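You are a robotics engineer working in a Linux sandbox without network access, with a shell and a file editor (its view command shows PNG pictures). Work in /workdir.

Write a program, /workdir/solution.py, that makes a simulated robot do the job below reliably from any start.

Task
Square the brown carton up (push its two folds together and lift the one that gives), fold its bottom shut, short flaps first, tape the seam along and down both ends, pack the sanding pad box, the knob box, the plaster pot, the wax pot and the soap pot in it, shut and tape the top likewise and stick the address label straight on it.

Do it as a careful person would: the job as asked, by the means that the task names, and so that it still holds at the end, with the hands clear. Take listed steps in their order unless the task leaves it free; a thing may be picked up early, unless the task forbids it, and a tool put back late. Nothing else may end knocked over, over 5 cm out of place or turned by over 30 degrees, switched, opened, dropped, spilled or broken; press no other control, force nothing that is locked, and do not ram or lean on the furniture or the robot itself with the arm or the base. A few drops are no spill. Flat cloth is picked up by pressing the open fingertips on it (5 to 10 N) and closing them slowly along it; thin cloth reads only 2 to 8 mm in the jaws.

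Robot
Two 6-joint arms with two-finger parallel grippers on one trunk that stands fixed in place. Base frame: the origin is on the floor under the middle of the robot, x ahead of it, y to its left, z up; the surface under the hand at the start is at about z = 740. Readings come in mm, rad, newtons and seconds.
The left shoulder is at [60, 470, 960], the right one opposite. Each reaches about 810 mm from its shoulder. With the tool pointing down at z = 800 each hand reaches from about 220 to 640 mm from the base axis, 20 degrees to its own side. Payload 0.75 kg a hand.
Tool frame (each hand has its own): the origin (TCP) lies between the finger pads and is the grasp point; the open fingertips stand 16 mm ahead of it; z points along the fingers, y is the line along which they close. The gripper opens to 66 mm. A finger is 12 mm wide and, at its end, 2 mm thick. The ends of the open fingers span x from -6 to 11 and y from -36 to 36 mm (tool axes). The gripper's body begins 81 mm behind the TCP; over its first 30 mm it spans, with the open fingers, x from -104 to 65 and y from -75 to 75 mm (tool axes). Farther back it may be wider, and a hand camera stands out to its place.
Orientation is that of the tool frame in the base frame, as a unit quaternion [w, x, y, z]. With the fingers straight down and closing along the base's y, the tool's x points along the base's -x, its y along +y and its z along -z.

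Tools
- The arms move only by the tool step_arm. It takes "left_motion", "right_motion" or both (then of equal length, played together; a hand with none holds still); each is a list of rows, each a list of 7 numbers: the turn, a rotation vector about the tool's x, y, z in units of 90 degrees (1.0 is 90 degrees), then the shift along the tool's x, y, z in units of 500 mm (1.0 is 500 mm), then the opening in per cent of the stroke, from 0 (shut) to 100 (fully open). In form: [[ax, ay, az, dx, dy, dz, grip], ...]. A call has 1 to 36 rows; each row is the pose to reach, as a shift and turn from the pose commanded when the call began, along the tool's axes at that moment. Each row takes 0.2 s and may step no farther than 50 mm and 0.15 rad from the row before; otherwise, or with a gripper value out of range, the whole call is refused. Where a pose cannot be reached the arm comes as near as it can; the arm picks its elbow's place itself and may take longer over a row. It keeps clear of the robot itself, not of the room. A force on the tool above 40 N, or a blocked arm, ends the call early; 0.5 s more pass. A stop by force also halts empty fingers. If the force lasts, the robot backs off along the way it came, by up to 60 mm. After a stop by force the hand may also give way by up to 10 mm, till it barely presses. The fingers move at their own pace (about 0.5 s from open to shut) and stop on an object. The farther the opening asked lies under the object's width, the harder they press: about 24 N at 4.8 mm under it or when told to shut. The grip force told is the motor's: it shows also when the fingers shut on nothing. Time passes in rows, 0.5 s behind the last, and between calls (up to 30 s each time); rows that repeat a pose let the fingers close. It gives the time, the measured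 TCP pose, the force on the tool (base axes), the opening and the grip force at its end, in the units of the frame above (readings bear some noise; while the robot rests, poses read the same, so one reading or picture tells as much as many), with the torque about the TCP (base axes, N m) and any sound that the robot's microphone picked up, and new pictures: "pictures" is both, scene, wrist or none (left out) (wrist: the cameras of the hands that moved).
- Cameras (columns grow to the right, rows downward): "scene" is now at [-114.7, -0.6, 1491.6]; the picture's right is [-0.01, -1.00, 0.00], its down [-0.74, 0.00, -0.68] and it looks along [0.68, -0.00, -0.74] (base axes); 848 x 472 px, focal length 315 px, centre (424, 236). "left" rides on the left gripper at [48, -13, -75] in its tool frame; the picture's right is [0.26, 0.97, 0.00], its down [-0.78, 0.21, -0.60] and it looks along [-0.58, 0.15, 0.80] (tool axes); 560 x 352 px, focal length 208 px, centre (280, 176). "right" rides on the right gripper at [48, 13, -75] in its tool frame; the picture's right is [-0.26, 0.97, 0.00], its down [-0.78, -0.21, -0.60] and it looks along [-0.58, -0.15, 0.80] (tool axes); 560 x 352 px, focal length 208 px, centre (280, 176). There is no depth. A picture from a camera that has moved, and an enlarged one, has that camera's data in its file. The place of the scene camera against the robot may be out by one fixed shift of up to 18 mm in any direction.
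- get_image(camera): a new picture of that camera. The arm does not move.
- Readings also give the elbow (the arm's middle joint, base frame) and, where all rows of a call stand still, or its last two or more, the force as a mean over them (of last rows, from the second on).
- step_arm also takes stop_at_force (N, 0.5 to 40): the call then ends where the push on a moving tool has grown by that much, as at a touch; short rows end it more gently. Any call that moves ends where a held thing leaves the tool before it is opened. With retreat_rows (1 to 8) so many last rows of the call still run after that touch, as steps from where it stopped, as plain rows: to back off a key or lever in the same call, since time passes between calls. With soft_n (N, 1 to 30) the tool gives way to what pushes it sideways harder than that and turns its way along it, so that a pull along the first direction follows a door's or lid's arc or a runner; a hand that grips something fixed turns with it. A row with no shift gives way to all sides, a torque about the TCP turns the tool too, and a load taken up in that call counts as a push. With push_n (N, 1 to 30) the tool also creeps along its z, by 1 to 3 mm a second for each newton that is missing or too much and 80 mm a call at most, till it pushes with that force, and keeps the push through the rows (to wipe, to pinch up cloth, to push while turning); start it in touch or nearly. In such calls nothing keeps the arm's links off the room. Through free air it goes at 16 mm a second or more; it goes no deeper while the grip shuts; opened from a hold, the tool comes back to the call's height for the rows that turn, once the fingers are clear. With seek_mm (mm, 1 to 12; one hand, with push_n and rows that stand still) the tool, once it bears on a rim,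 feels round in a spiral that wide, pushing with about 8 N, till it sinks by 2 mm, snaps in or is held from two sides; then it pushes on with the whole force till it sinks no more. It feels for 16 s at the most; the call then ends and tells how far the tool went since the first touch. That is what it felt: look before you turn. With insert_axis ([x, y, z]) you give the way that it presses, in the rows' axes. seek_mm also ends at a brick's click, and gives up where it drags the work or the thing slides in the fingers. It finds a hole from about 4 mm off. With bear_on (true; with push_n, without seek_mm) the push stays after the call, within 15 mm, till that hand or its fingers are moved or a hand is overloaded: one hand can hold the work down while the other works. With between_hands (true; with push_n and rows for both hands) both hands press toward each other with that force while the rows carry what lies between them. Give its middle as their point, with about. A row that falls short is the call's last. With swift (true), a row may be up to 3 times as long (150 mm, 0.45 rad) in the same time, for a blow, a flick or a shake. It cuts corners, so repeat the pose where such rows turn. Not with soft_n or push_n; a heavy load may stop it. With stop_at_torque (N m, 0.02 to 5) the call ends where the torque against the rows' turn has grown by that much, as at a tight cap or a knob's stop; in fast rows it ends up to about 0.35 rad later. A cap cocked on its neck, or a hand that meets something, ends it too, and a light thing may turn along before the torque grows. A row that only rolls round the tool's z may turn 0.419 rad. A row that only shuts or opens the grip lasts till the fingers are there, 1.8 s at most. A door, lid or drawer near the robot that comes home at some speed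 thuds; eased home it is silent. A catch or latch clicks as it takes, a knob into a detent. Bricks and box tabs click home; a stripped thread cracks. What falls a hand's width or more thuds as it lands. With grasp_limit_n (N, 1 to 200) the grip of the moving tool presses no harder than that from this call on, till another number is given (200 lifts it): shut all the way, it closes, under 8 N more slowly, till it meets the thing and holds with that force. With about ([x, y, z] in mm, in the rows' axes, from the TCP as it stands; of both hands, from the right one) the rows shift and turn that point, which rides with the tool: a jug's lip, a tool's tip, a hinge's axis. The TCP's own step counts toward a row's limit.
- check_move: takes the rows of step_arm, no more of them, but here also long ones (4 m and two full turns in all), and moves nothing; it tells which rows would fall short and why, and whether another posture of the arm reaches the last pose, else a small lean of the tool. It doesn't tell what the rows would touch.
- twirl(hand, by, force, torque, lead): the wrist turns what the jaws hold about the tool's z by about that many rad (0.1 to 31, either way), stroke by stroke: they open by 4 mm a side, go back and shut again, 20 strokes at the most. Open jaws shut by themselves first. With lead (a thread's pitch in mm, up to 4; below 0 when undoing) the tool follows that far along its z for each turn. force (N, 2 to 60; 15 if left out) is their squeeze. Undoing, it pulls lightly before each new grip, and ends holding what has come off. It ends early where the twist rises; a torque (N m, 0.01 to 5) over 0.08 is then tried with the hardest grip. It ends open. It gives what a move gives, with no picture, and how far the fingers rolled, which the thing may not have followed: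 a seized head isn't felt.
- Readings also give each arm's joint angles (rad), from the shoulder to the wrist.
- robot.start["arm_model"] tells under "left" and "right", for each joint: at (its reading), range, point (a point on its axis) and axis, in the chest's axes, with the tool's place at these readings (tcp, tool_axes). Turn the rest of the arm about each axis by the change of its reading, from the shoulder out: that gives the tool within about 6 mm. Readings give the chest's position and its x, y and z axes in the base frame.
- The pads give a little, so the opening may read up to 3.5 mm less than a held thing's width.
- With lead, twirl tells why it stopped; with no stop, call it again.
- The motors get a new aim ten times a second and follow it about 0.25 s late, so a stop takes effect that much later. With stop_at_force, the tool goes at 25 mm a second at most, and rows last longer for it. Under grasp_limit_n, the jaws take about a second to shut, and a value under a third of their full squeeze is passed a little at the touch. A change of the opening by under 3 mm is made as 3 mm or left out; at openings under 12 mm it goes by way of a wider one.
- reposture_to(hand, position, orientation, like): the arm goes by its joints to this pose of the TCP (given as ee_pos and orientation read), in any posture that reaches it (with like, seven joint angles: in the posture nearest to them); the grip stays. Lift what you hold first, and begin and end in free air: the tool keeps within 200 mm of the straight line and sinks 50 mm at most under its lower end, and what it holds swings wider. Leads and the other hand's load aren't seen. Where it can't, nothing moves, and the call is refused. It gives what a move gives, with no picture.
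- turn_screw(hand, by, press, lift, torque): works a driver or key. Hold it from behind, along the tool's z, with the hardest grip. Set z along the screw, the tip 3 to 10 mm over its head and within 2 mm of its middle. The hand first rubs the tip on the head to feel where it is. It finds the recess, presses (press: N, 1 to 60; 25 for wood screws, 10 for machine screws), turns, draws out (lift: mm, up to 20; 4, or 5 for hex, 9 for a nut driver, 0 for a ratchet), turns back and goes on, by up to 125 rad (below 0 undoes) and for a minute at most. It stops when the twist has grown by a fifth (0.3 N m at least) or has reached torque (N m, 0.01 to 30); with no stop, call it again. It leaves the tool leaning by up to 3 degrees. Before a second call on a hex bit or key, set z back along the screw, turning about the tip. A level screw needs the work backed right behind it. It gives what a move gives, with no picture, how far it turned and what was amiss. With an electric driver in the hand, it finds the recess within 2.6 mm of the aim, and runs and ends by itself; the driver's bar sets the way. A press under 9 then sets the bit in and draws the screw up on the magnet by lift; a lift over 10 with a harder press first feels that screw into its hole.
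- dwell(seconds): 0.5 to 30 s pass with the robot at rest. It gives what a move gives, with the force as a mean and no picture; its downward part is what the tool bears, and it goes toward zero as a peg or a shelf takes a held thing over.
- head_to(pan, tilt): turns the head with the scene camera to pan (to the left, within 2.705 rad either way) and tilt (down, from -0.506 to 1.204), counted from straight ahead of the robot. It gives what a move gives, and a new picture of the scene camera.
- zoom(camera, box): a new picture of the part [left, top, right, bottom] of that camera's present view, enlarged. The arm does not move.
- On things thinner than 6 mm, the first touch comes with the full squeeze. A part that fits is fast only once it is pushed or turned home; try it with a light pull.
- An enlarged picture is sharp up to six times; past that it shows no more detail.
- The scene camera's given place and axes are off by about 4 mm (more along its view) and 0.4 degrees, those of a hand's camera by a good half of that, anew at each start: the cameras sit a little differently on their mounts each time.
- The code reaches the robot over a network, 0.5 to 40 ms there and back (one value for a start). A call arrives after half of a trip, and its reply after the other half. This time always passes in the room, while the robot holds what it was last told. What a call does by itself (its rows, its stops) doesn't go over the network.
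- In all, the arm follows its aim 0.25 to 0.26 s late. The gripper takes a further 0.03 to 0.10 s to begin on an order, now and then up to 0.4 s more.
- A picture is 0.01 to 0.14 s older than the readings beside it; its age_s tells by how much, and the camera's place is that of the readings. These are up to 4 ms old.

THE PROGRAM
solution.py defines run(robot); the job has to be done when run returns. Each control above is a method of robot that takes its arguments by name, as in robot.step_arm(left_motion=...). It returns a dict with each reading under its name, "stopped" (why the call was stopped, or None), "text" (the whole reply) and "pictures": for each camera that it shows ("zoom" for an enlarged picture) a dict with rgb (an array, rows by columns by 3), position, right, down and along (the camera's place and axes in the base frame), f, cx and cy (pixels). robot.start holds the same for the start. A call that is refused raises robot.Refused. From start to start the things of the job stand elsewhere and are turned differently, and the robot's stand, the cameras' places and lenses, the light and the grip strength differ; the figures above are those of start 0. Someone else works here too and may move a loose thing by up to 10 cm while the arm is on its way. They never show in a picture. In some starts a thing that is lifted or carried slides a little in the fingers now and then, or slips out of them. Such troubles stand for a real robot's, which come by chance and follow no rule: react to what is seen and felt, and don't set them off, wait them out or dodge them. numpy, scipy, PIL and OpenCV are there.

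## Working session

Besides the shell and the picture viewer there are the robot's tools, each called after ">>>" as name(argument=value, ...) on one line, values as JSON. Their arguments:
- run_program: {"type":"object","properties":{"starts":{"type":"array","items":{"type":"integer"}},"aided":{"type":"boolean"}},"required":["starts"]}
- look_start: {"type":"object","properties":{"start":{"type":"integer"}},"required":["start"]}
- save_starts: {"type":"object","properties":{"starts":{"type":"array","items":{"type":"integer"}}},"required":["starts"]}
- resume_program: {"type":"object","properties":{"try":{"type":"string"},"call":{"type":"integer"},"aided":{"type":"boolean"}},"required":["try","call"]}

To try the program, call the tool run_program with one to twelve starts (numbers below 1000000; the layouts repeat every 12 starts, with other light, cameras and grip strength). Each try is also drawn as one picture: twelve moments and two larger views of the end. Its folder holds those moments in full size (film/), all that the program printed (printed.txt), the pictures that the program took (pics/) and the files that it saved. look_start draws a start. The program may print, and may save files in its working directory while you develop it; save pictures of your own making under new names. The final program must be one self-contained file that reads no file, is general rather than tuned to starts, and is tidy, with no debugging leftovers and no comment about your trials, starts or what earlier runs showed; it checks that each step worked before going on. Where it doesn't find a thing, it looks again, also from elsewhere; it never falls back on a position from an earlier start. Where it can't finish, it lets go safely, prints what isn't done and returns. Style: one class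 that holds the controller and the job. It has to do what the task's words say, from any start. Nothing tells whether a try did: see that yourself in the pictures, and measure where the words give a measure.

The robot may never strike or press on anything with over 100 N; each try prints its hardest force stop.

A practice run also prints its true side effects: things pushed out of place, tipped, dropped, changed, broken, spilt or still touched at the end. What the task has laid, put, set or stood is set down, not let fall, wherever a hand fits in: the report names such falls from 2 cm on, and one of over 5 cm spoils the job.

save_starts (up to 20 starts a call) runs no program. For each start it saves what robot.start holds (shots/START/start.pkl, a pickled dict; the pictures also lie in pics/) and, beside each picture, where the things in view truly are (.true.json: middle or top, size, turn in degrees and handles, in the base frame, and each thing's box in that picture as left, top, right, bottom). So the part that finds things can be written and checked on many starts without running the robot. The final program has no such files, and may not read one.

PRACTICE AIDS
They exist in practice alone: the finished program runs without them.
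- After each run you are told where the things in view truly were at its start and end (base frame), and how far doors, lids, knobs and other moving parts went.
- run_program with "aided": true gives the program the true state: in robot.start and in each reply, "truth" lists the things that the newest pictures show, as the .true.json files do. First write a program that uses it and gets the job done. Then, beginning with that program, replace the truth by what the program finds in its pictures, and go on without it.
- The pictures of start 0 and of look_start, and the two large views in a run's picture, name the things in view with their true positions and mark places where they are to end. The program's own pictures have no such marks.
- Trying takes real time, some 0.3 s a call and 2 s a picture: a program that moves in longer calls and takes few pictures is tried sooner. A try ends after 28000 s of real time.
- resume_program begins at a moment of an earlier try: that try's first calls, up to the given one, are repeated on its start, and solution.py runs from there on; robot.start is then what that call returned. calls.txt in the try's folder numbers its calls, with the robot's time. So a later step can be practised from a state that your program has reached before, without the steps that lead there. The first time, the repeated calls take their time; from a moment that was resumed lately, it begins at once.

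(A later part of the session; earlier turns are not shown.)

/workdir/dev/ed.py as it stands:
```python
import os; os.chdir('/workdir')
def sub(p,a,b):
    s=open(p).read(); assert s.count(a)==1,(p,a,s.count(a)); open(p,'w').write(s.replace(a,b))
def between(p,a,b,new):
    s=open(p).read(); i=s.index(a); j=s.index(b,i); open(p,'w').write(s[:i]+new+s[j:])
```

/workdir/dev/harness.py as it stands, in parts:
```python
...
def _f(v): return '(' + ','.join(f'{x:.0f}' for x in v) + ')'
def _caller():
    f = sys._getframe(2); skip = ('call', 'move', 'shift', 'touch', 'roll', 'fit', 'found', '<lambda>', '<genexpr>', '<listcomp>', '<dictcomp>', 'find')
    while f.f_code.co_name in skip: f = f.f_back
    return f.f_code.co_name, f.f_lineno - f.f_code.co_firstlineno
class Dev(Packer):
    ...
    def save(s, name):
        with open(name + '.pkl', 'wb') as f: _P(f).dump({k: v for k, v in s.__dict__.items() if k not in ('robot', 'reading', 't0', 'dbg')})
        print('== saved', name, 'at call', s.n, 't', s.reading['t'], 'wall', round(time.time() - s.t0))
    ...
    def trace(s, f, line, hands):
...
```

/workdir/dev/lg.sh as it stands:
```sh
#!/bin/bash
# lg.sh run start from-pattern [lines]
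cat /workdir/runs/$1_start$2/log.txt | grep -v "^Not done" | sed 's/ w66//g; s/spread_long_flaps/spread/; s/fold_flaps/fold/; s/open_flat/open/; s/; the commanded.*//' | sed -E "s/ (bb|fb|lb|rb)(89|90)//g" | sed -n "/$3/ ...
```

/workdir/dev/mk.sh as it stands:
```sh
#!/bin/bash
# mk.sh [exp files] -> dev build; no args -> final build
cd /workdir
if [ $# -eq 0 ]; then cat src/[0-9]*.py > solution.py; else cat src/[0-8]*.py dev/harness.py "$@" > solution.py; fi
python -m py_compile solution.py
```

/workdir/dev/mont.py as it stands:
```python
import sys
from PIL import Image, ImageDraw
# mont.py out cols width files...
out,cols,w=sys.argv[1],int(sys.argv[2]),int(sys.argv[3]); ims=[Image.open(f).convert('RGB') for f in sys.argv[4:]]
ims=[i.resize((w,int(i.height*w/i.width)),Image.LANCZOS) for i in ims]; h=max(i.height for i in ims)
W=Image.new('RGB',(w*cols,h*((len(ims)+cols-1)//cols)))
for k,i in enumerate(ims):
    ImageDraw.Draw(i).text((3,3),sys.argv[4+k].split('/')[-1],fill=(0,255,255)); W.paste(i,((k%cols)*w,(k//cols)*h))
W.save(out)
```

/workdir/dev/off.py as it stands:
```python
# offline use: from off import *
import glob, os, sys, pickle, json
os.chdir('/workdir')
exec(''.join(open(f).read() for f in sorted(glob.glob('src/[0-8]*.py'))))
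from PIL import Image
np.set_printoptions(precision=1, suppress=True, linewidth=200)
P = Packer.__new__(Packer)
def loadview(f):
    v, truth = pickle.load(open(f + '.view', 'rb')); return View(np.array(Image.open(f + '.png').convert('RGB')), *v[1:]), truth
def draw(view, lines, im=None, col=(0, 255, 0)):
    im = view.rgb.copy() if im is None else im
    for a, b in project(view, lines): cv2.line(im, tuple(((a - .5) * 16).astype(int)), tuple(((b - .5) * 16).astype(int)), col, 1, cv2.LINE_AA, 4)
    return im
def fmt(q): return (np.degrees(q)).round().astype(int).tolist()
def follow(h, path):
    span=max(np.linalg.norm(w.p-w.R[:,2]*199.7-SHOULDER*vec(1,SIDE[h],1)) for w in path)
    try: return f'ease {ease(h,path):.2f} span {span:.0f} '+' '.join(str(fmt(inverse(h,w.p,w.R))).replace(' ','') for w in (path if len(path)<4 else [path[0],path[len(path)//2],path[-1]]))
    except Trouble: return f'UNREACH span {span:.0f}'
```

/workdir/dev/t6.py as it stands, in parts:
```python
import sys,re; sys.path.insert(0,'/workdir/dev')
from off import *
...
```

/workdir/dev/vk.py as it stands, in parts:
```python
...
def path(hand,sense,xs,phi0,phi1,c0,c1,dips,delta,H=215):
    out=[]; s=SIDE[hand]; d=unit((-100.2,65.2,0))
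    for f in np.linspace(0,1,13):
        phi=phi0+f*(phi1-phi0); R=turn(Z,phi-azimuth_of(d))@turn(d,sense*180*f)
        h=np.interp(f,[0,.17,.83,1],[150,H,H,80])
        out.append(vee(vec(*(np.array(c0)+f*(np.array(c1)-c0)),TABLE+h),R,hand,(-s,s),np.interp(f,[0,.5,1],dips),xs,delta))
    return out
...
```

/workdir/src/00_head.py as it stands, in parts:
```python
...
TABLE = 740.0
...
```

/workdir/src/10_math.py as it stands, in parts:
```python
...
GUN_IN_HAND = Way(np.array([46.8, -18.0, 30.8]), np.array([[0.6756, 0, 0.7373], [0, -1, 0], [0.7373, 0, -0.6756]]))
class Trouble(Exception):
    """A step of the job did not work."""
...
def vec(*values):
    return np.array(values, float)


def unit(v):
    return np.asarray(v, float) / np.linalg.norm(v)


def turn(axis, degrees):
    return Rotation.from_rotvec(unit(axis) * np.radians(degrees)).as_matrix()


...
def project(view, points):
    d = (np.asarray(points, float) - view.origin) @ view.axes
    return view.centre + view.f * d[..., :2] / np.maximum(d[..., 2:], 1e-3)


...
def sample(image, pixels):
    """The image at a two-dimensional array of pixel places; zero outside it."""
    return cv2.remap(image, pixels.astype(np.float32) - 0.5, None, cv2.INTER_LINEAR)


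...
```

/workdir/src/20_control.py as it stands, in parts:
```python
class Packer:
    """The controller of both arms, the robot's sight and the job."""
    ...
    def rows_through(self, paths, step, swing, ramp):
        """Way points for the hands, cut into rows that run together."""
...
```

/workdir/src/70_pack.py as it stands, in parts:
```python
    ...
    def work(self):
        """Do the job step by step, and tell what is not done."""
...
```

```bash
cd /workdir && W=170 dev/lg.sh 065 7 'fold:2[89]' 90 | grep -v -E "take_gun|put_gun"
```

```text
[490] fold:28 | l(-69,-64,116) e(4,-0,-0)1d F(2,-2,6) w65 | r(69,-65,113) e(-1,4,-3)1d F(-7,-3,7) || (452,37,792)-40/90 bt6 lt94 lw89 rt100
[492] fold:29 | r(62,-40,120) e(-5,2,-3)2d F(-15,-7,10) w50 || (452,37,792)-40/90 bt58 lt102 lw89 rt94
   [494] STOPPED stopped in row 6 (right hand): the held thing left the tool
[495] fold:30 | l(-134,-61,156) e(3,-3,2)1d F(2,-6,-4) || (454,39,792)-40/90 bt57 ft-1.4 lt87 lw89 rt93
[497] fold:31 | l(-42,76,174) e(3,-5,3)1d F(0,-1,3) || (454,39,792)-40/90 bt58 ft-1.4 lt87 rt93
[499] fold:32 | l(-41,26,159) e(14,7,-2)2d F(0,12,4) || (454,39,792)-40/90 bt58 ft41 lt87 lw89 rt94
[501] see carton (402,-30)-39.9 0.35  | true (399,-28)-40.0
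[502] fold:34 | l(-47,17,152) e(17,7,-2)2d F(6,6,3) || (452,39,792)-39/90 bt60 ft42 lt88 lw89 rt95
[504] fold:36 | r(138,-32,173) e(0,3,-4)0d F(3,1,-2) || (441,35,792)-35/90 bt59 ft42 lt88 lw89 rt88
[506] fold:38 | l(-53,-5,110) e(4,-6,4)1d F(1,-1,15) w52 || (440,34,792)-34/90 bt89 ft90 lt90 lw89 rt90
[508] fold:39 | r(200,-165,236) e(3,2,-1)1d F(10,2,-0) || (440,34,792)-34/90 bt90 ft90 lt90 lw89 rt90
[511] see carton (391,-40)-33.9 0.42  | true (392,-38)-34.0
[512] see tape gun (424,-301)-2.7 0.68  | true (423,-298)-2.0
      check [-2.  -0.7] 0.83
[526] draw_tape:19 | r(147,-3,41) e(-2,-0,-7)1d F(10,6,-5) w22 || (440,34,792)-34/90 bt90 ft90 lt90 lw89 gun(48,-12,31)(-23,5,-30)
[531] draw_tape:21 | r(130,4,49) e(-1,3,1)1d F(7,-1,-5) w22 || (440,34,792)-34/90 bt90 ft90 lt90 lw89 gun(47,-15,31)(-22,7,-30)
   [533] !! heard: rip, snap, rip, rip
[533] draw_tape:22 | r(124,-2,96) e(-5,5,-2)1d F(5,-3,-9) w23 || (440,34,792)-34/90 bt90 ft90 lt90 lw89 gun(47,-16,33)(-19,9,-31)
[535] draw_tape:23 | r(133,-9,113) e(4,-7,-5)2d F(9,6,-1) w22 || (440,34,792)-34/90 bt90 ft90 lt90 lw89 gun(47,-13,35)(-17,6,-33)
   [537] !! heard: rip
[537] draw_tape:24 | r(108,-6,115) e(10,-11,-5)3d F(0,-7,1) w22 || (440,34,792)-34/90 bt90 ft90 lt90 lw89 gun(44,-14,32)(-17,10,-36)
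   [539] !! heard: rip
[539] draw_tape:25 | r(60,2,114) e(3,-6,-4)1d F(-2,-7,-0) w22 || (440,34,792)-34/90 bt90 ft90 lt90 lw89 gun(45,-16,33)(-15,8,-36)
[541] draw_tape:26 | l(-8,65,130) e(1,-1,-0)0d F(-6,4,1) w0 || (440,34,792)-34/90 bt90 ft90 lt90 lw89 rt90
[543] draw_tape:28 | l(-4,62,110) e(4,-3,4)1d F(-1,2,15) w0 || (440,34,792)-34/90 bt90 ft90 lt90 lw89 rt90
   [545] !! heard: rip, rip
[545] draw_tape:29 | r(-24,1,115) e(2,-4,-4)2d F(-1,-7,1) w22 || (440,34,792)-34/90 bt90 ft90 lt90 lw89 rt90 gun(46,-16,33)(-15,8,-36)
   [547] !! heard: rip, rip
[547] draw_tape:30 | r(-98,2,113) e(4,-3,-6)2d F(1,-10,0) w22 || (440,34,792)-34/90 bt90 ft90 lt90 lw89 rt90 gun(46,-16,32)(-15,8,-37)
   [549] !! heard: rip
[549] draw_tape:31 | r(-133,10,106) e(0,3,2)2d F(-1,2,-1) w22 || (440,34,792)-34/90 bt90 ft90 lt90 lw89 rt90 gun(48,-13,32)(-15,4,-38)
   [551] !! heard: rip
[551] draw_tape:33 | r(-118,3,98) e(10,3,3)5d F(-5,16,-5) w23 || (440,34,792)-34/90 bt90 ft90 lt90 lw89 rt90 gun(50,-7,33)(-14,-1,-37)
   [553] !! heard: rip
[553] draw_tape:35 | r(-117,1,84) e(11,2,5)4d F(-5,8,-3) w23 || (440,34,792)-34/90 bt90 ft90 lt90 lw89 rt90 gun(50,-7,33)(-14,-1,-37)
   [555] !! heard: snap, rip
[555] draw_tape:35 | r(-116,2,70) e(12,3,9)4d F(-4,3,-2) w23 || (440,34,792)-34/90 bt90 ft90 lt90 lw89 rt90 gun(51,-7,33)(-14,-1,-37)
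   [557] !! heard: rip
[557] draw_tape:35 | r(-116,1,49) e(13,3,9)4d F(-5,4,-1) w23 || (440,34,792)-34/90 bt90 ft90 lt90 lw89 rt90 gun(50,-6,33)(-13,-1,-37)
[559] draw_tape:36 | r(-131,1,46) e(-3,8,12)5d F(-6,13,-1) w23 || (440,34,792)-34/90 bt90 ft90 lt90 lw89 rt90 gun(52,-5,33)(-14,1,-35)
   [561] !! heard: snap
[561] draw_tape:37 | r(-193,-14,92) e(3,-1,-7)3d F(-0,1,-8) w23 || (440,34,792)-34/90 bt90 ft90 lt90 lw89 rt90 gun(52,-6,35)(-12,1,-34)
[563] draw_tape:38 | l(-5,91,143) e(4,-2,-3)1d F(1,-2,-3) w0 | r(-178,-15,134) e(3,-3,-4)2d F(-0,0,-9) w23 || (440,34,792)-34/90 bt90 ft90 lt90 lw89 rt90 gun(51,-7,36)(-1
[565] draw_tape:39 | l(-104,202,207) e(4,-5,1)1d F(5,-3,-0) w0 || (440,34,792)-34/90 bt90 ft90 lt90 lw89
[568] draw_tape:41 | r(154,-18,152) e(-1,-5,5)0d F(-8,-5,-8) w22 || (440,34,792)-34/90 bt90 ft90 lt90 rt90 gun(50,-9,39)(-14,3,-30)
[586] see carton (395,-42)-34.2 0.45  | true (392,-38)-34.0
== saved c11 at call 586 t 783.8 wall 509
== step 12 stick the label on
[587] see carton (395,-42)-34.2 0.46  | true (392,-38)-34.0
[588] see label (448,-451)5.0 0.88  | true (448,-448)-84.0
[590] take_label:5 | r(394,-515,824) e(-1,5,-1)3d F(-3,1,3) w33 lab(448,-448,815)-84/0
      check [0. 0.] 0.85
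[596] take_label:9 | r(406,-477,816) e(3,-0,2)1d F(4,-3,-5) w33 lab(448,-448,815)-84/0
[601] take_label:11 | r(405,-476,817) e(2,1,2)1d F(2,-2,4) w0 lab(448,-448,818)-84/0
[603] take_label:12 | r(371,-480,916) e(-2,-1,1)0d F(3,-2,-3) w0 lab(412,-459,895)-82/28
[605] take_label:14 | r(370,-479,1003) e(-3,0,-2)1d F(-1,1,-4) w0 lab(412,-457,984)-83/25
[609] stick_label:17 | r(-44,-55,147) e(3,3,2)1d F(-1,-4,3) w0 || (440,34,792)-34/90 bt90 ft90 lt90 lw89 rt90 lab(370,-68,877)-123/19
[614] stick_label:19 | r(-47,-59,118) e(-1,1,4)1d F(1,4,-5) w0 || (440,34,792)-34/90 bt90 ft90 lt90 lw89 rt90 lab(368,-66,853)-120/9
[619] stick_label:22 | l(3,-24,121) e(0,-5,4)1d F(0,-2,1) w0 || (440,34,792)-34/90 bt90 ft90 lt90 lw89 rt90 lab(370,-68,851)-121/6
[622] stick_label:24 | l(10,-36,107) e(5,-1,2)1d F(1,-0,10) w0 || (440,34,792)-34/90 bt90 ft90 lt90 lw89 rt90 lab(370,-68,851)-121/8
[624] stick_label:25 | r(-44,-57,121) e(2,1,2)1d F(0,2,-3) w13 || (440,34,792)-34/90 bt90 ft90 lt90 lw89 rt90 lab(372,-68,854)-121/0
[626] stick_label:26 | r(-52,-84,123) e(1,1,-1)0d F(2,4,-6) w14 || (440,34,792)-34/90 bt90 ft90 lt90 rt90 lab(370,-67,847)-121/0
[628] stick_label:27 | r(-57,-106,236) e(-0,1,2)0d F(1,4,-3) w14 || (440,34,792)-34/90 bt90 ft90 lt90 rt90 lab(370,-67,847)-121/0
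[632] stick_label:29 | l(6,-35,106) e(2,1,-8)1d F(-0,2,-3) w0 || (440,34,792)-34/90 bt90 ft90 lt90 lw89 rt90 lab(370,-67,846)-121/0
[635] stick_label:31 | l(-45,-11,110) e(3,-1,-4)1d F(3,-4,-2) w0 || (439,34,792)-34/90 bt90 ft90 lt90 lw89 rt90 lab(370,-67,845)-121/0
[637] stick_label:31 | l(48,-31,106) e(1,1,-9)1d F(0,-1,-2) w0 || (440,32,792)-34/90 bt90 ft90 lt90 rt90 lab(371,-69,845)-121/0
[639] stick_label:31 | l(-46,-53,112) e(1,-2,-3)1d F(3,-6,-4) w0 || (440,33,792)-34/90 bt90 ft90 lt90 lw89 rt90 lab(370,-69,845)-121/0
[641] stick_label:31 | l(49,-70,106) e(2,1,-9)1d F(-1,1,-4) w0 || (440,31,792)-34/90 bt90 ft90 lt90 rt90 lab(371,-71,845)-120/0
[643] stick_label:32 | l(53,-70,216) e(5,-1,-9)1d F(-6,8,-2) w0 || (440,31,792)-34/90 bt90 ft90 lt90 rt90 lab(371,-71,845)-120/0
[646] see label (376,-73)-31.2 0.86  | true (371,-71)-120.0
[647] see carton (392,-43)-33.3 0.44  | true (393,-42)-34.0
== saved c12 at call 647 t 895.1 wall 857
```

```bash
cd /workdir/runs/065_start7; python ../../dev/mont.py /workdir/tmp/m.jpg 2 800 534_draw_22.jpg 586_see.png 646_see.png film/$(ls film | tail -1); ls film
```

```text
00_618s.png
01_651s.png
02_651s.png
03_687s.png
04_724s.png
05_724s.png
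06_764s.png
07_764s.png
08_811s.png
09_854s.png
10_854s.png
11_896s.png
```

View /workdir/tmp/m.jpg

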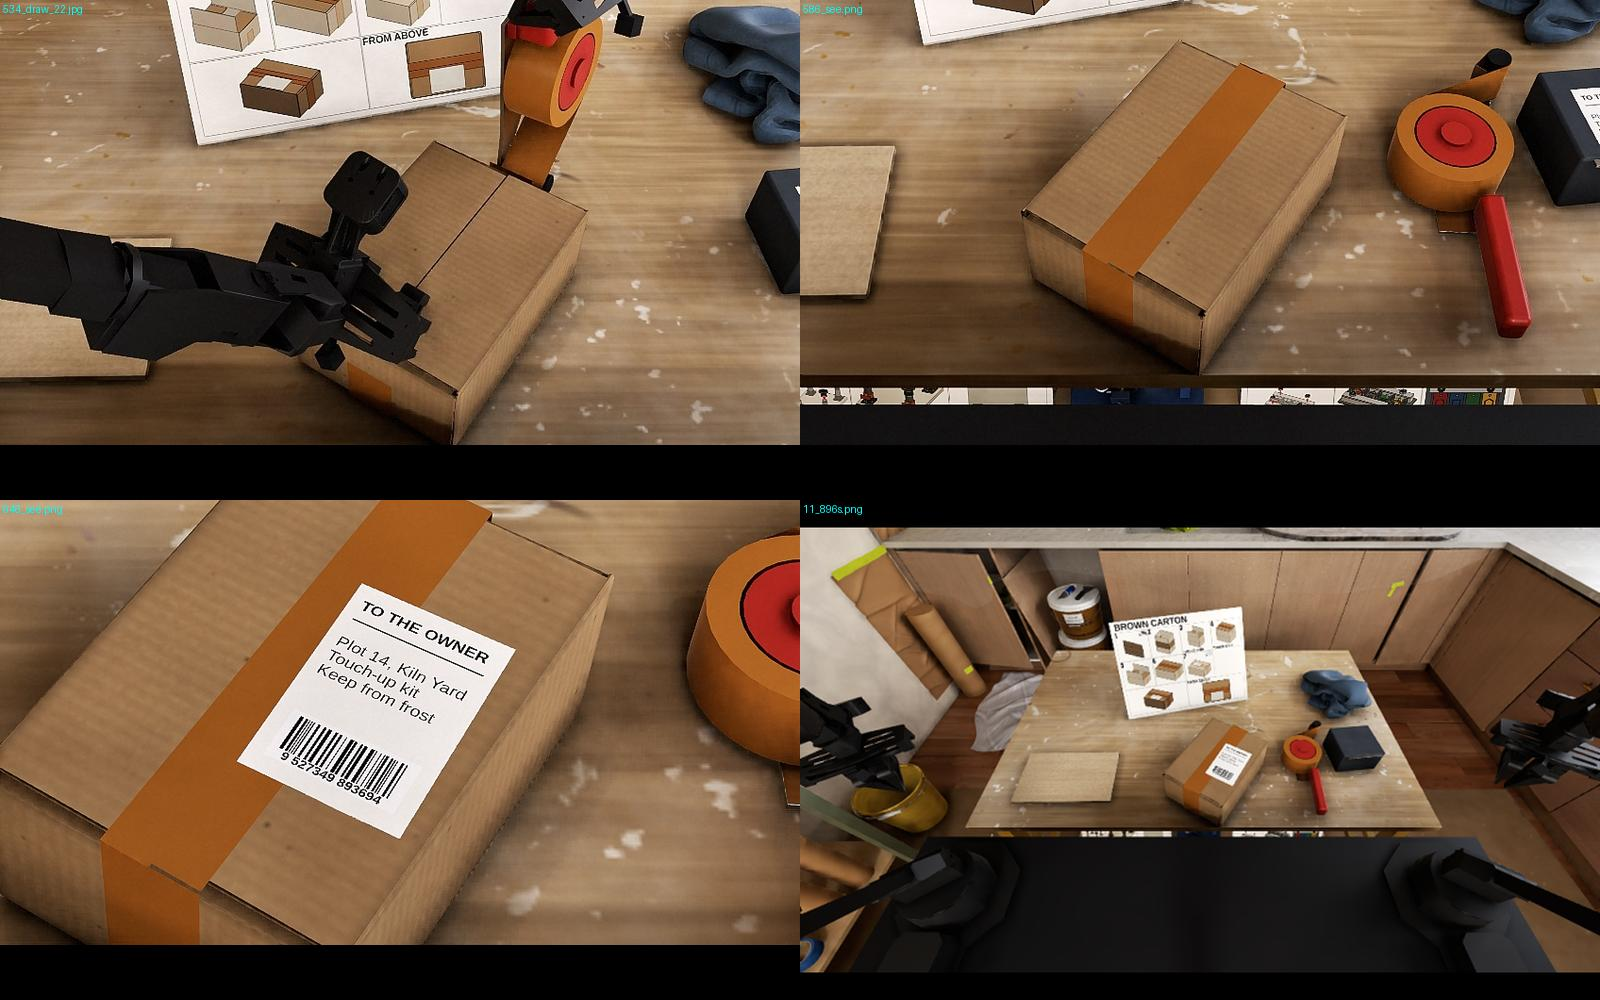

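View /workdir/runs/065_start7/film.png

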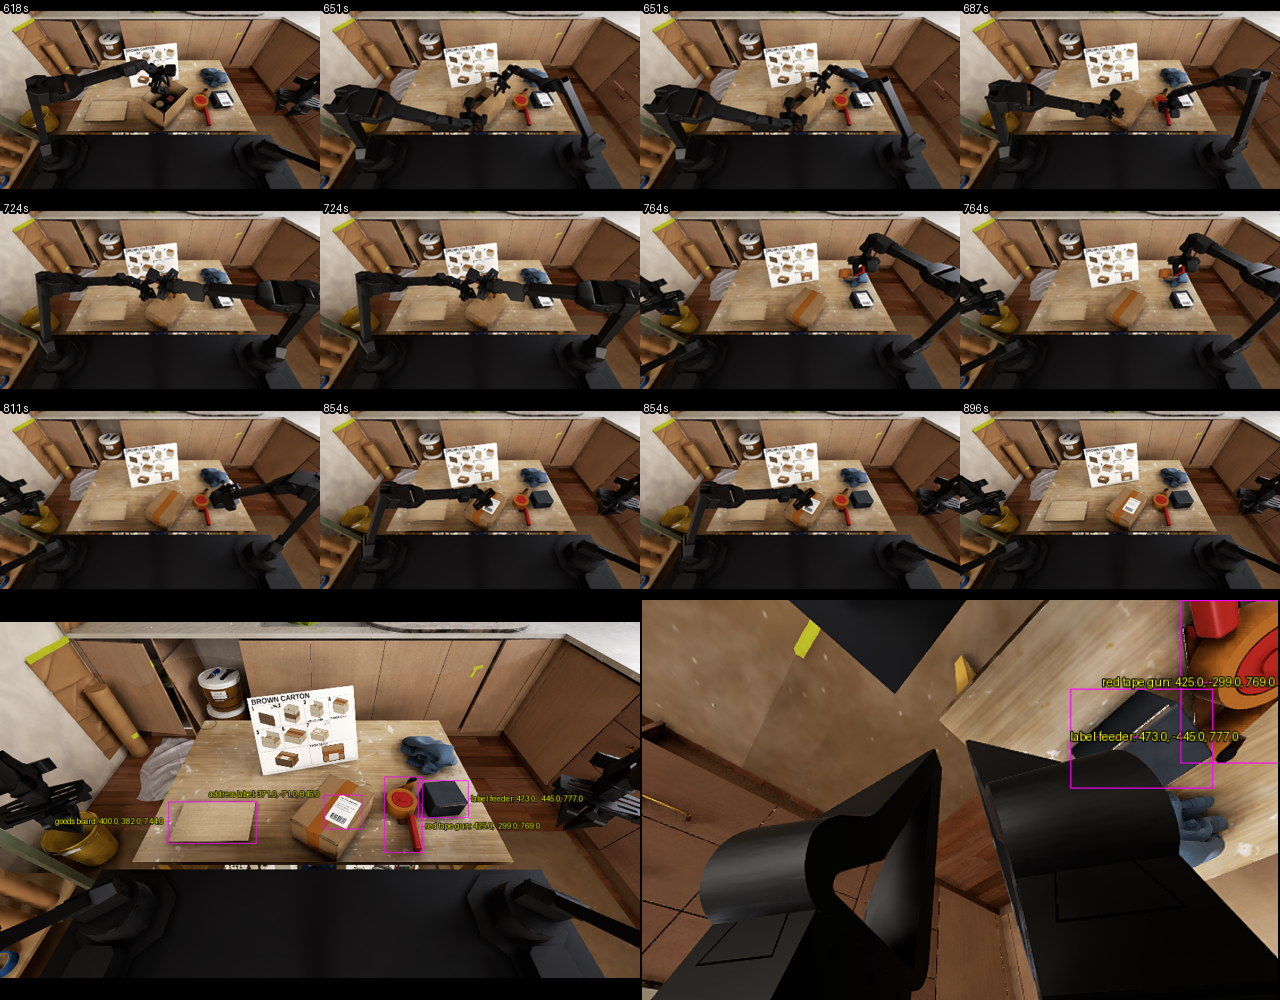

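```bash
cd /workdir; cat > dev/t7.py <<'E'
import sys; sys.path.insert(0,'/workdir/dev')
from off import *
ims=[]
for f,base,c in (('061_start7/256_see',83,(386,-57,-31.8)),('062_start7/474_see',0,(403,-31,-39.6)),('065_start7/586_see',0,(395,-42,-34.2))):
    v,T=loadview('runs/'+f); R=turn(Z,c[2]); p=vec(c[0],c[1],TABLE+base)
    a,b=np.meshgrid(np.arange(95,-95,-.4),np.arange(120,-10,-.4))
    G=p+np.stack([-123.5+0*a,a,b],-1)@R.T; im=sample(v.rgb,project(v,G))
    for z in range(0,120,20): cv2.line(im,(0,int((120-z)/.4)),(30,int((120-z)/.4)),(0,255,0)); cv2.putText(im,str(z),(32,int((120-z)/.4)+4),0,.4,(0,255,0))
    ims.append(im)
Image.fromarray(np.hstack(ims)).save('tmp/m.jpg')
E
python dev/t7.py
```

```text
(no output)
```

View /workdir/tmp/m.jpg

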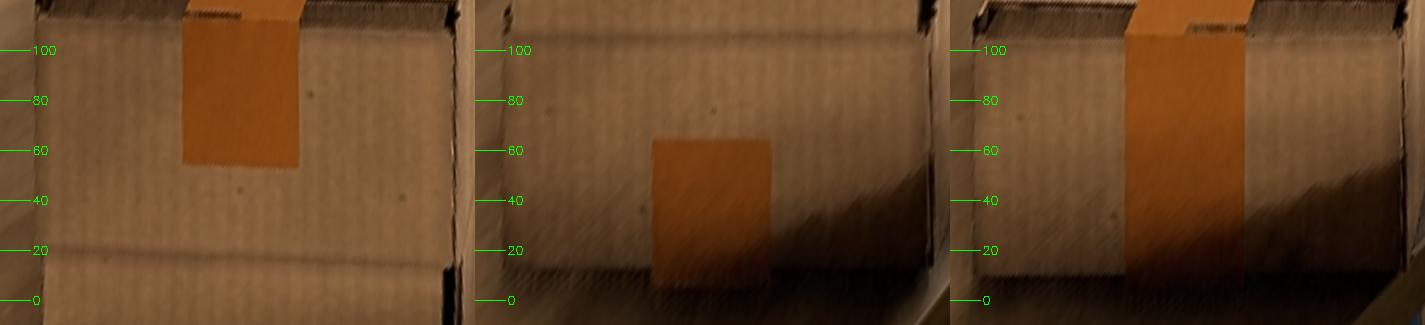

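```bash
cd /workdir && python - <<'E'
import sys; sys.path.insert(0,'dev')
from ed import *
sub('dev/harness.py',"""t += f" gun{_f((vec(*g['centre']) - p) @ R)}{_f((vec(*g['handles'][0]) - p) @ R)}\"""","""G, H = vec(*g['centre']), vec(*g['handles'][0])
            if f == 'draw_tape' and s.carton is not None:
                d = unit(G - H); c = R @ GUN_IN_HAND.R[:, 2]; c = unit(c - d * (c @ d)); a = turn(c, -11.25) @ d
                t += f" ROL{_f((G + 141.5 * a - 50.5 * np.cross(c, a) - s.carton.p) @ s.carton.R)}"
            else: t += f" gun{_f((G - p) @ R)}{_f((H - p) @ R)}\"""")
E
cat > dev/e3.py <<'E'
class Fine(Dev):
    def move(s, left=None, right=None, **k):
        f, line = _caller()
        if f == 'draw_tape' and left is None and line in (22, 23, 31, 33, 35, 36, 37):
            rows = s.rows_through({'right': [right] if isinstance(right, Way) else right}, k.get('step', 30), 6.5, False)['right']
            for w in rows:
                Packer.move(s, None, w); s.trace(f, line, ['right'])
        else:
            try: Packer.move(s, left, right, **k)
            finally:
                if f == 'draw_tape': s.trace(f, line, ['right'])
    def put_gun_back(s): s.stop = 0; raise Trouble('end')
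def run(robot):
    Fine(robot,load='062_start7/c10',stop=11).work()
E
dev/mk.sh dev/e3.py
```

```text
(no output)
```

>>> resume_program(try="062_start7", call=473, aided=true)

```text
start 7: the program ran to its end; ended at 804 s after 231 calls; force stops 0; side effects: parcel gun is still touched; picture: runs/066_start7/film.png
truly, at the start (base frame, mm): brown carton middle [471.0, 67.0, 742.0], turned -107.0 degrees; sanding pad box middle [400.0, 382.0, 766.0], turned -179.0 degrees; brown carton inside top [429.0, 80.0, 828.0], turned -107.0 degrees; knob box middle [442.0, 471.0, 769.0], turned -179.0 degrees; plaster pot middle [443.0, 293.0, 780.0], turned -179.0 degrees; wax pot middle [356.0, 470.0, 769.0], turned -179.0 degrees; soap pot middle [356.0, 292.0, 783.0], turned -179.0 degrees; address label middle [448.0, -448.0, 815.0], turned -84.0 degrees; brown carton back bottom flap middle [332.0, -68.0, 752.0], turned to 0.0 degrees (shut 90.0, open 0.0); brown carton back wall middle [421.0, -96.0, 752.0], turned to 178.0 degrees (shut 90.0, open 0.0); brown carton front bottom flap middle [381.0, 94.0, 742.0], turned to 0.0 degrees (shut 90.0, open 0.0); brown carton left bottom flap middle [395.0, 127.0, 749.0], turned to 0.0 degrees (shut 90.0, open 0.0); brown carton left wall middle [481.0, 100.0, 749.0], turned to 2.0 degrees (shut 90.0, open 0.0); brown carton back top flap middle [511.0, -123.0, 752.0], turned to 0.0 degrees (shut 90.0, open 0.0); goods board middle [400.0, 382.0, 744.0], turned -179.0 degrees; brown carton front top flap middle [561.0, 39.0, 742.0], turned to 0.0 degrees (shut 90.0, open 0.0)
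truly, at the end (base frame, mm): brown carton middle [434.0, 30.0, 792.0], turned -31.0 degrees; knob box middle [447.0, -79.0, 801.0], turned -120.0 degrees; address label middle [448.0, -448.0, 815.0], turned -84.0 degrees; red tape gun middle [540.0, -150.0, 1030.0], turned -15.0 degrees; brown carton right top flap middle [457.0, -86.0, 839.0], turned to 90.0 degrees (shut 90.0, open 0.0); brown carton back top flap middle [368.0, -83.0, 843.0], turned to 89.6 degrees (shut 90.0, open 0.0); brown carton front top flap middle [412.0, -7.0, 843.0], turned to 90.3 degrees (shut 90.0, open 0.0); brown carton right wall middle [494.0, -108.0, 792.0], turned to 89.2 degrees (shut 90.0, open 0.0); brown carton left top flap middle [323.0, -4.0, 839.0], turned to 90.0 degrees (shut 90.0, open 0.0); brown carton back wall middle [346.0, -120.0, 792.0], turned to 90.8 degrees (shut 90.0, open 0.0); brown carton right bottom flap middle [457.0, -86.0, 745.0], turned to 89.7 degrees (shut 90.0, open 0.0); goods board middle [400.0, 382.0, 744.0], turned -179.0 degrees; brown carton back bottom flap middle [368.0, -83.0, 742.0], turned to 90.0 degrees (shut 90.0, open 0.0); carton leaflet middle [777.0, 62.0, 873.0], turned -76.0 degrees; brown carton left wall middle [286.0, 18.0, 792.0], turned to 89.2 degrees (shut 90.0, open 0.0); label feeder middle [473.0, -445.0, 777.0], turned -84.0 degrees
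truly, parts that move: brown carton back bottom flap turns from 90 (shut) to 0 (open) degrees: 0 at the start, 0 to 90 on the way, 90 at the end; brown carton back wall turns from 90 (shut) to 0 (open) degrees: 178 at the start, 90.8 to 178 on the way, 90.8 at the end; brown carton front bottom flap turns from 90 (shut) to 0 (open) degrees: 0 at the start, 0 to 90 on the way, 90 at the end; brown carton left bottom flap turns from 90 (shut) to 0 (open) degrees: 0 at the start, 0 to 89.7 on the way, 89.7 at the end; brown carton left wall turns from 90 (shut) to 0 (open) degrees: 2 at the start, 2 to 89.2 on the way, 89.2 at the end; brown carton back top flap turns from 90 (shut) to 0 (open) degrees: 0 at the start, -10.1 to 89.9 on the way, 89.6 at the end; brown carton front top flap turns from 90 (shut) to 0 (open) degrees: 0 at the start, -6.2 to 90.3 on the way, 90.3 at the end; brown carton left top flap turns from 90 (shut) to 0 (open) degrees: 0.2 at the start, 0.2 to 99 on the way, 90 at the end
```

```bash
cd /workdir && grep -E "draw_tape|heard" runs/066_start7/log.txt | sed -E 's/^\[[0-9]+\] draw_tape:([0-9]+) \| r(\([^)]*\)).*ROL/\1 \2/; s/ +\[[0-9]+\] !! heard:/**/' | paste -sd' ' | cut -c1-4000
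```

```text
19 (147,-2,41)(138,-33,45) 21 (133,6,49)(134,-23,50) 22 (129,3,50)(136,-23,51) 22 (129,1,55)(134,-23,55) 22 (128,1,59)(136,-22,59) 22 (128,0,63)(135,-21,63) 22 (128,0,68)(135,-23,68) 22 (127,-1,73)(133,-22,73) 22 (127,-1,78)(134,-22,77) 22 (126,-1,82)(133,-22,81) 22 (126,-2,86)(134,-22,86) 22 (126,-0,90)(134,-19,90) 22 (125,-0,96)(136,-18,94) 23 (124,-0,99)(134,-20,99) 23 (124,0,102)(136,-18,100) 23 (124,-0,104)(134,-17,104) 23 (123,-1,107)(133,-17,105) 23 (123,-2,108)(133,-16,107) 23 (122,-2,109)(132,-18,108) 23 (125,-2,113)(129,-13,110) 23 (127,-4,113)(128,-14,111) 23 (128,-5,113)(129,-12,110) 23 (130,-7,113)(128,-14,110) 23 (132,-8,113)(127,-14,110) 23 (133,-10,112)(130,-15,110) ** rip, rip 24 (97,-2,118)(95,-9,116) ** rip 25 (61,-1,117)(58,-8,116) ** rip 26 (47,5,118)(44,-3,116) 28 (47,5,118)(44,-3,116) ** rip, rip 29 (-22,2,117)(-25,-10,116) ** rip, rip 30 (-98,1,116)(-99,-9,116) 31 (-98,1,116)(-99,-8,115) ** rip 31 (-102,1,116)(-103,-9,116) 31 (-104,1,116)(-104,-9,117) 31 (-106,2,115)(-106,-8,117) 31 (-109,2,115)(-108,-10,117) 31 (-111,2,115)(-112,-10,116) 31 (-111,2,114)(-110,-9,116) 31 (-116,2,114)(-116,-10,116) 31 (-117,2,114)(-117,-8,115) 31 (-117,2,114)(-117,-10,115) 31 (-119,2,114)(-119,-9,115) 31 (-120,2,114)(-119,-9,116) 31 (-121,2,113)(-120,-7,116) 31 (-133,-0,106)(-137,-10,101) 31 (-133,-0,102)(-139,-9,97) 31 (-132,3,103)(-137,-8,100) 31 (-131,5,106)(-137,-3,102) 31 (-131,7,107)(-138,-1,102) 31 (-131,9,107)(-138,1,102) 33 (-130,8,102)(-136,-1,97) 33 (-128,6,97)(-138,-2,88) ** rip 33 (-124,4,96)(-138,-6,83) 33 (-120,3,97)(-138,-6,80) 35 (-119,2,97)(-138,-5,79) 35 (-118,3,94)(-139,-7,75) 35 (-118,3,93)(-138,-7,74) 35 (-117,2,90)(-138,-7,71) 35 (-117,2,85)(-138,-7,66) ** rip 35 (-117,2,81)(-138,-7,63) 35 (-118,1,76)(-138,-7,58) 35 (-118,2,73)(-137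,-7,55) ** snap, rip 35 (-117,2,70)(-136,-9,52) 35 (-117,2,67)(-138,-8,48) 35 (-116,1,64)(-138,-10,44) 35 (-116,0,60)(-139,-10,40) ** rip 35 (-116,-0,54)(-139,-10,34) 35 (-116,1,51)(-138,-10,31) 35 (-116,1,47)(-139,-10,26) 36 (-116,-1,41)(-138,-12,21) 36 (-115,0,44)(-138,-11,25) 36 (-116,1,45)(-140,-10,25) 36 (-117,2,45)(-140,-9,27) 36 (-119,2,45)(-142,-10,26) 36 (-120,2,45)(-143,-7,27) 36 (-122,2,44)(-146,-7,28) 36 (-123,2,45)(-147,-7,29) 36 (-124,2,45)(-149,-8,29) 36 (-125,2,45)(-150,-8,30) 36 (-127,2,45)(-153,-8,31) 36 (-129,2,45)(-155,-7,31) 36 (-129,2,47)(-155,-9,33) 37 (-134,-4,43)(-160,-10,30) 37 (-143,-9,39)(-167,-7,27) 37 (-158,-11,41)(-181,-6,30) 37 (-165,-11,49)(-190,-8,39) 37 (-171,-12,56)(-194,-7,47) 37 (-176,-12,65)(-200,-9,56) 37 (-179,-13,72)(-205,-10,62) 37 (-183,-12,79)(-206,-9,70) ** snap 37 (-189,-13,88)(-213,-9,80) 37 (-194,-12,94)(-218,-9,86) 38 (-177,-15,135)(-197,-11,128) 39 (-178,-15,136)(-198,-12,129) 41 (155,-17,153)(138,-10,147)
```

```bash
cd /workdir && W=150 dev/lg.sh 066 7 'fold:39' 22 | grep -v take_gun | sed -E 's/ (bt|ft|lt|rt|lw)[0-9]+//g'; cd runs/066_start7; python ../../dev/mont.py /workdir/tmp/m.jpg 3 600 $(ls *draw_22.jpg | tail -1) $(ls *draw_25.jpg) $(ls *draw_41.jpg)
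```

```text
(no output)
```

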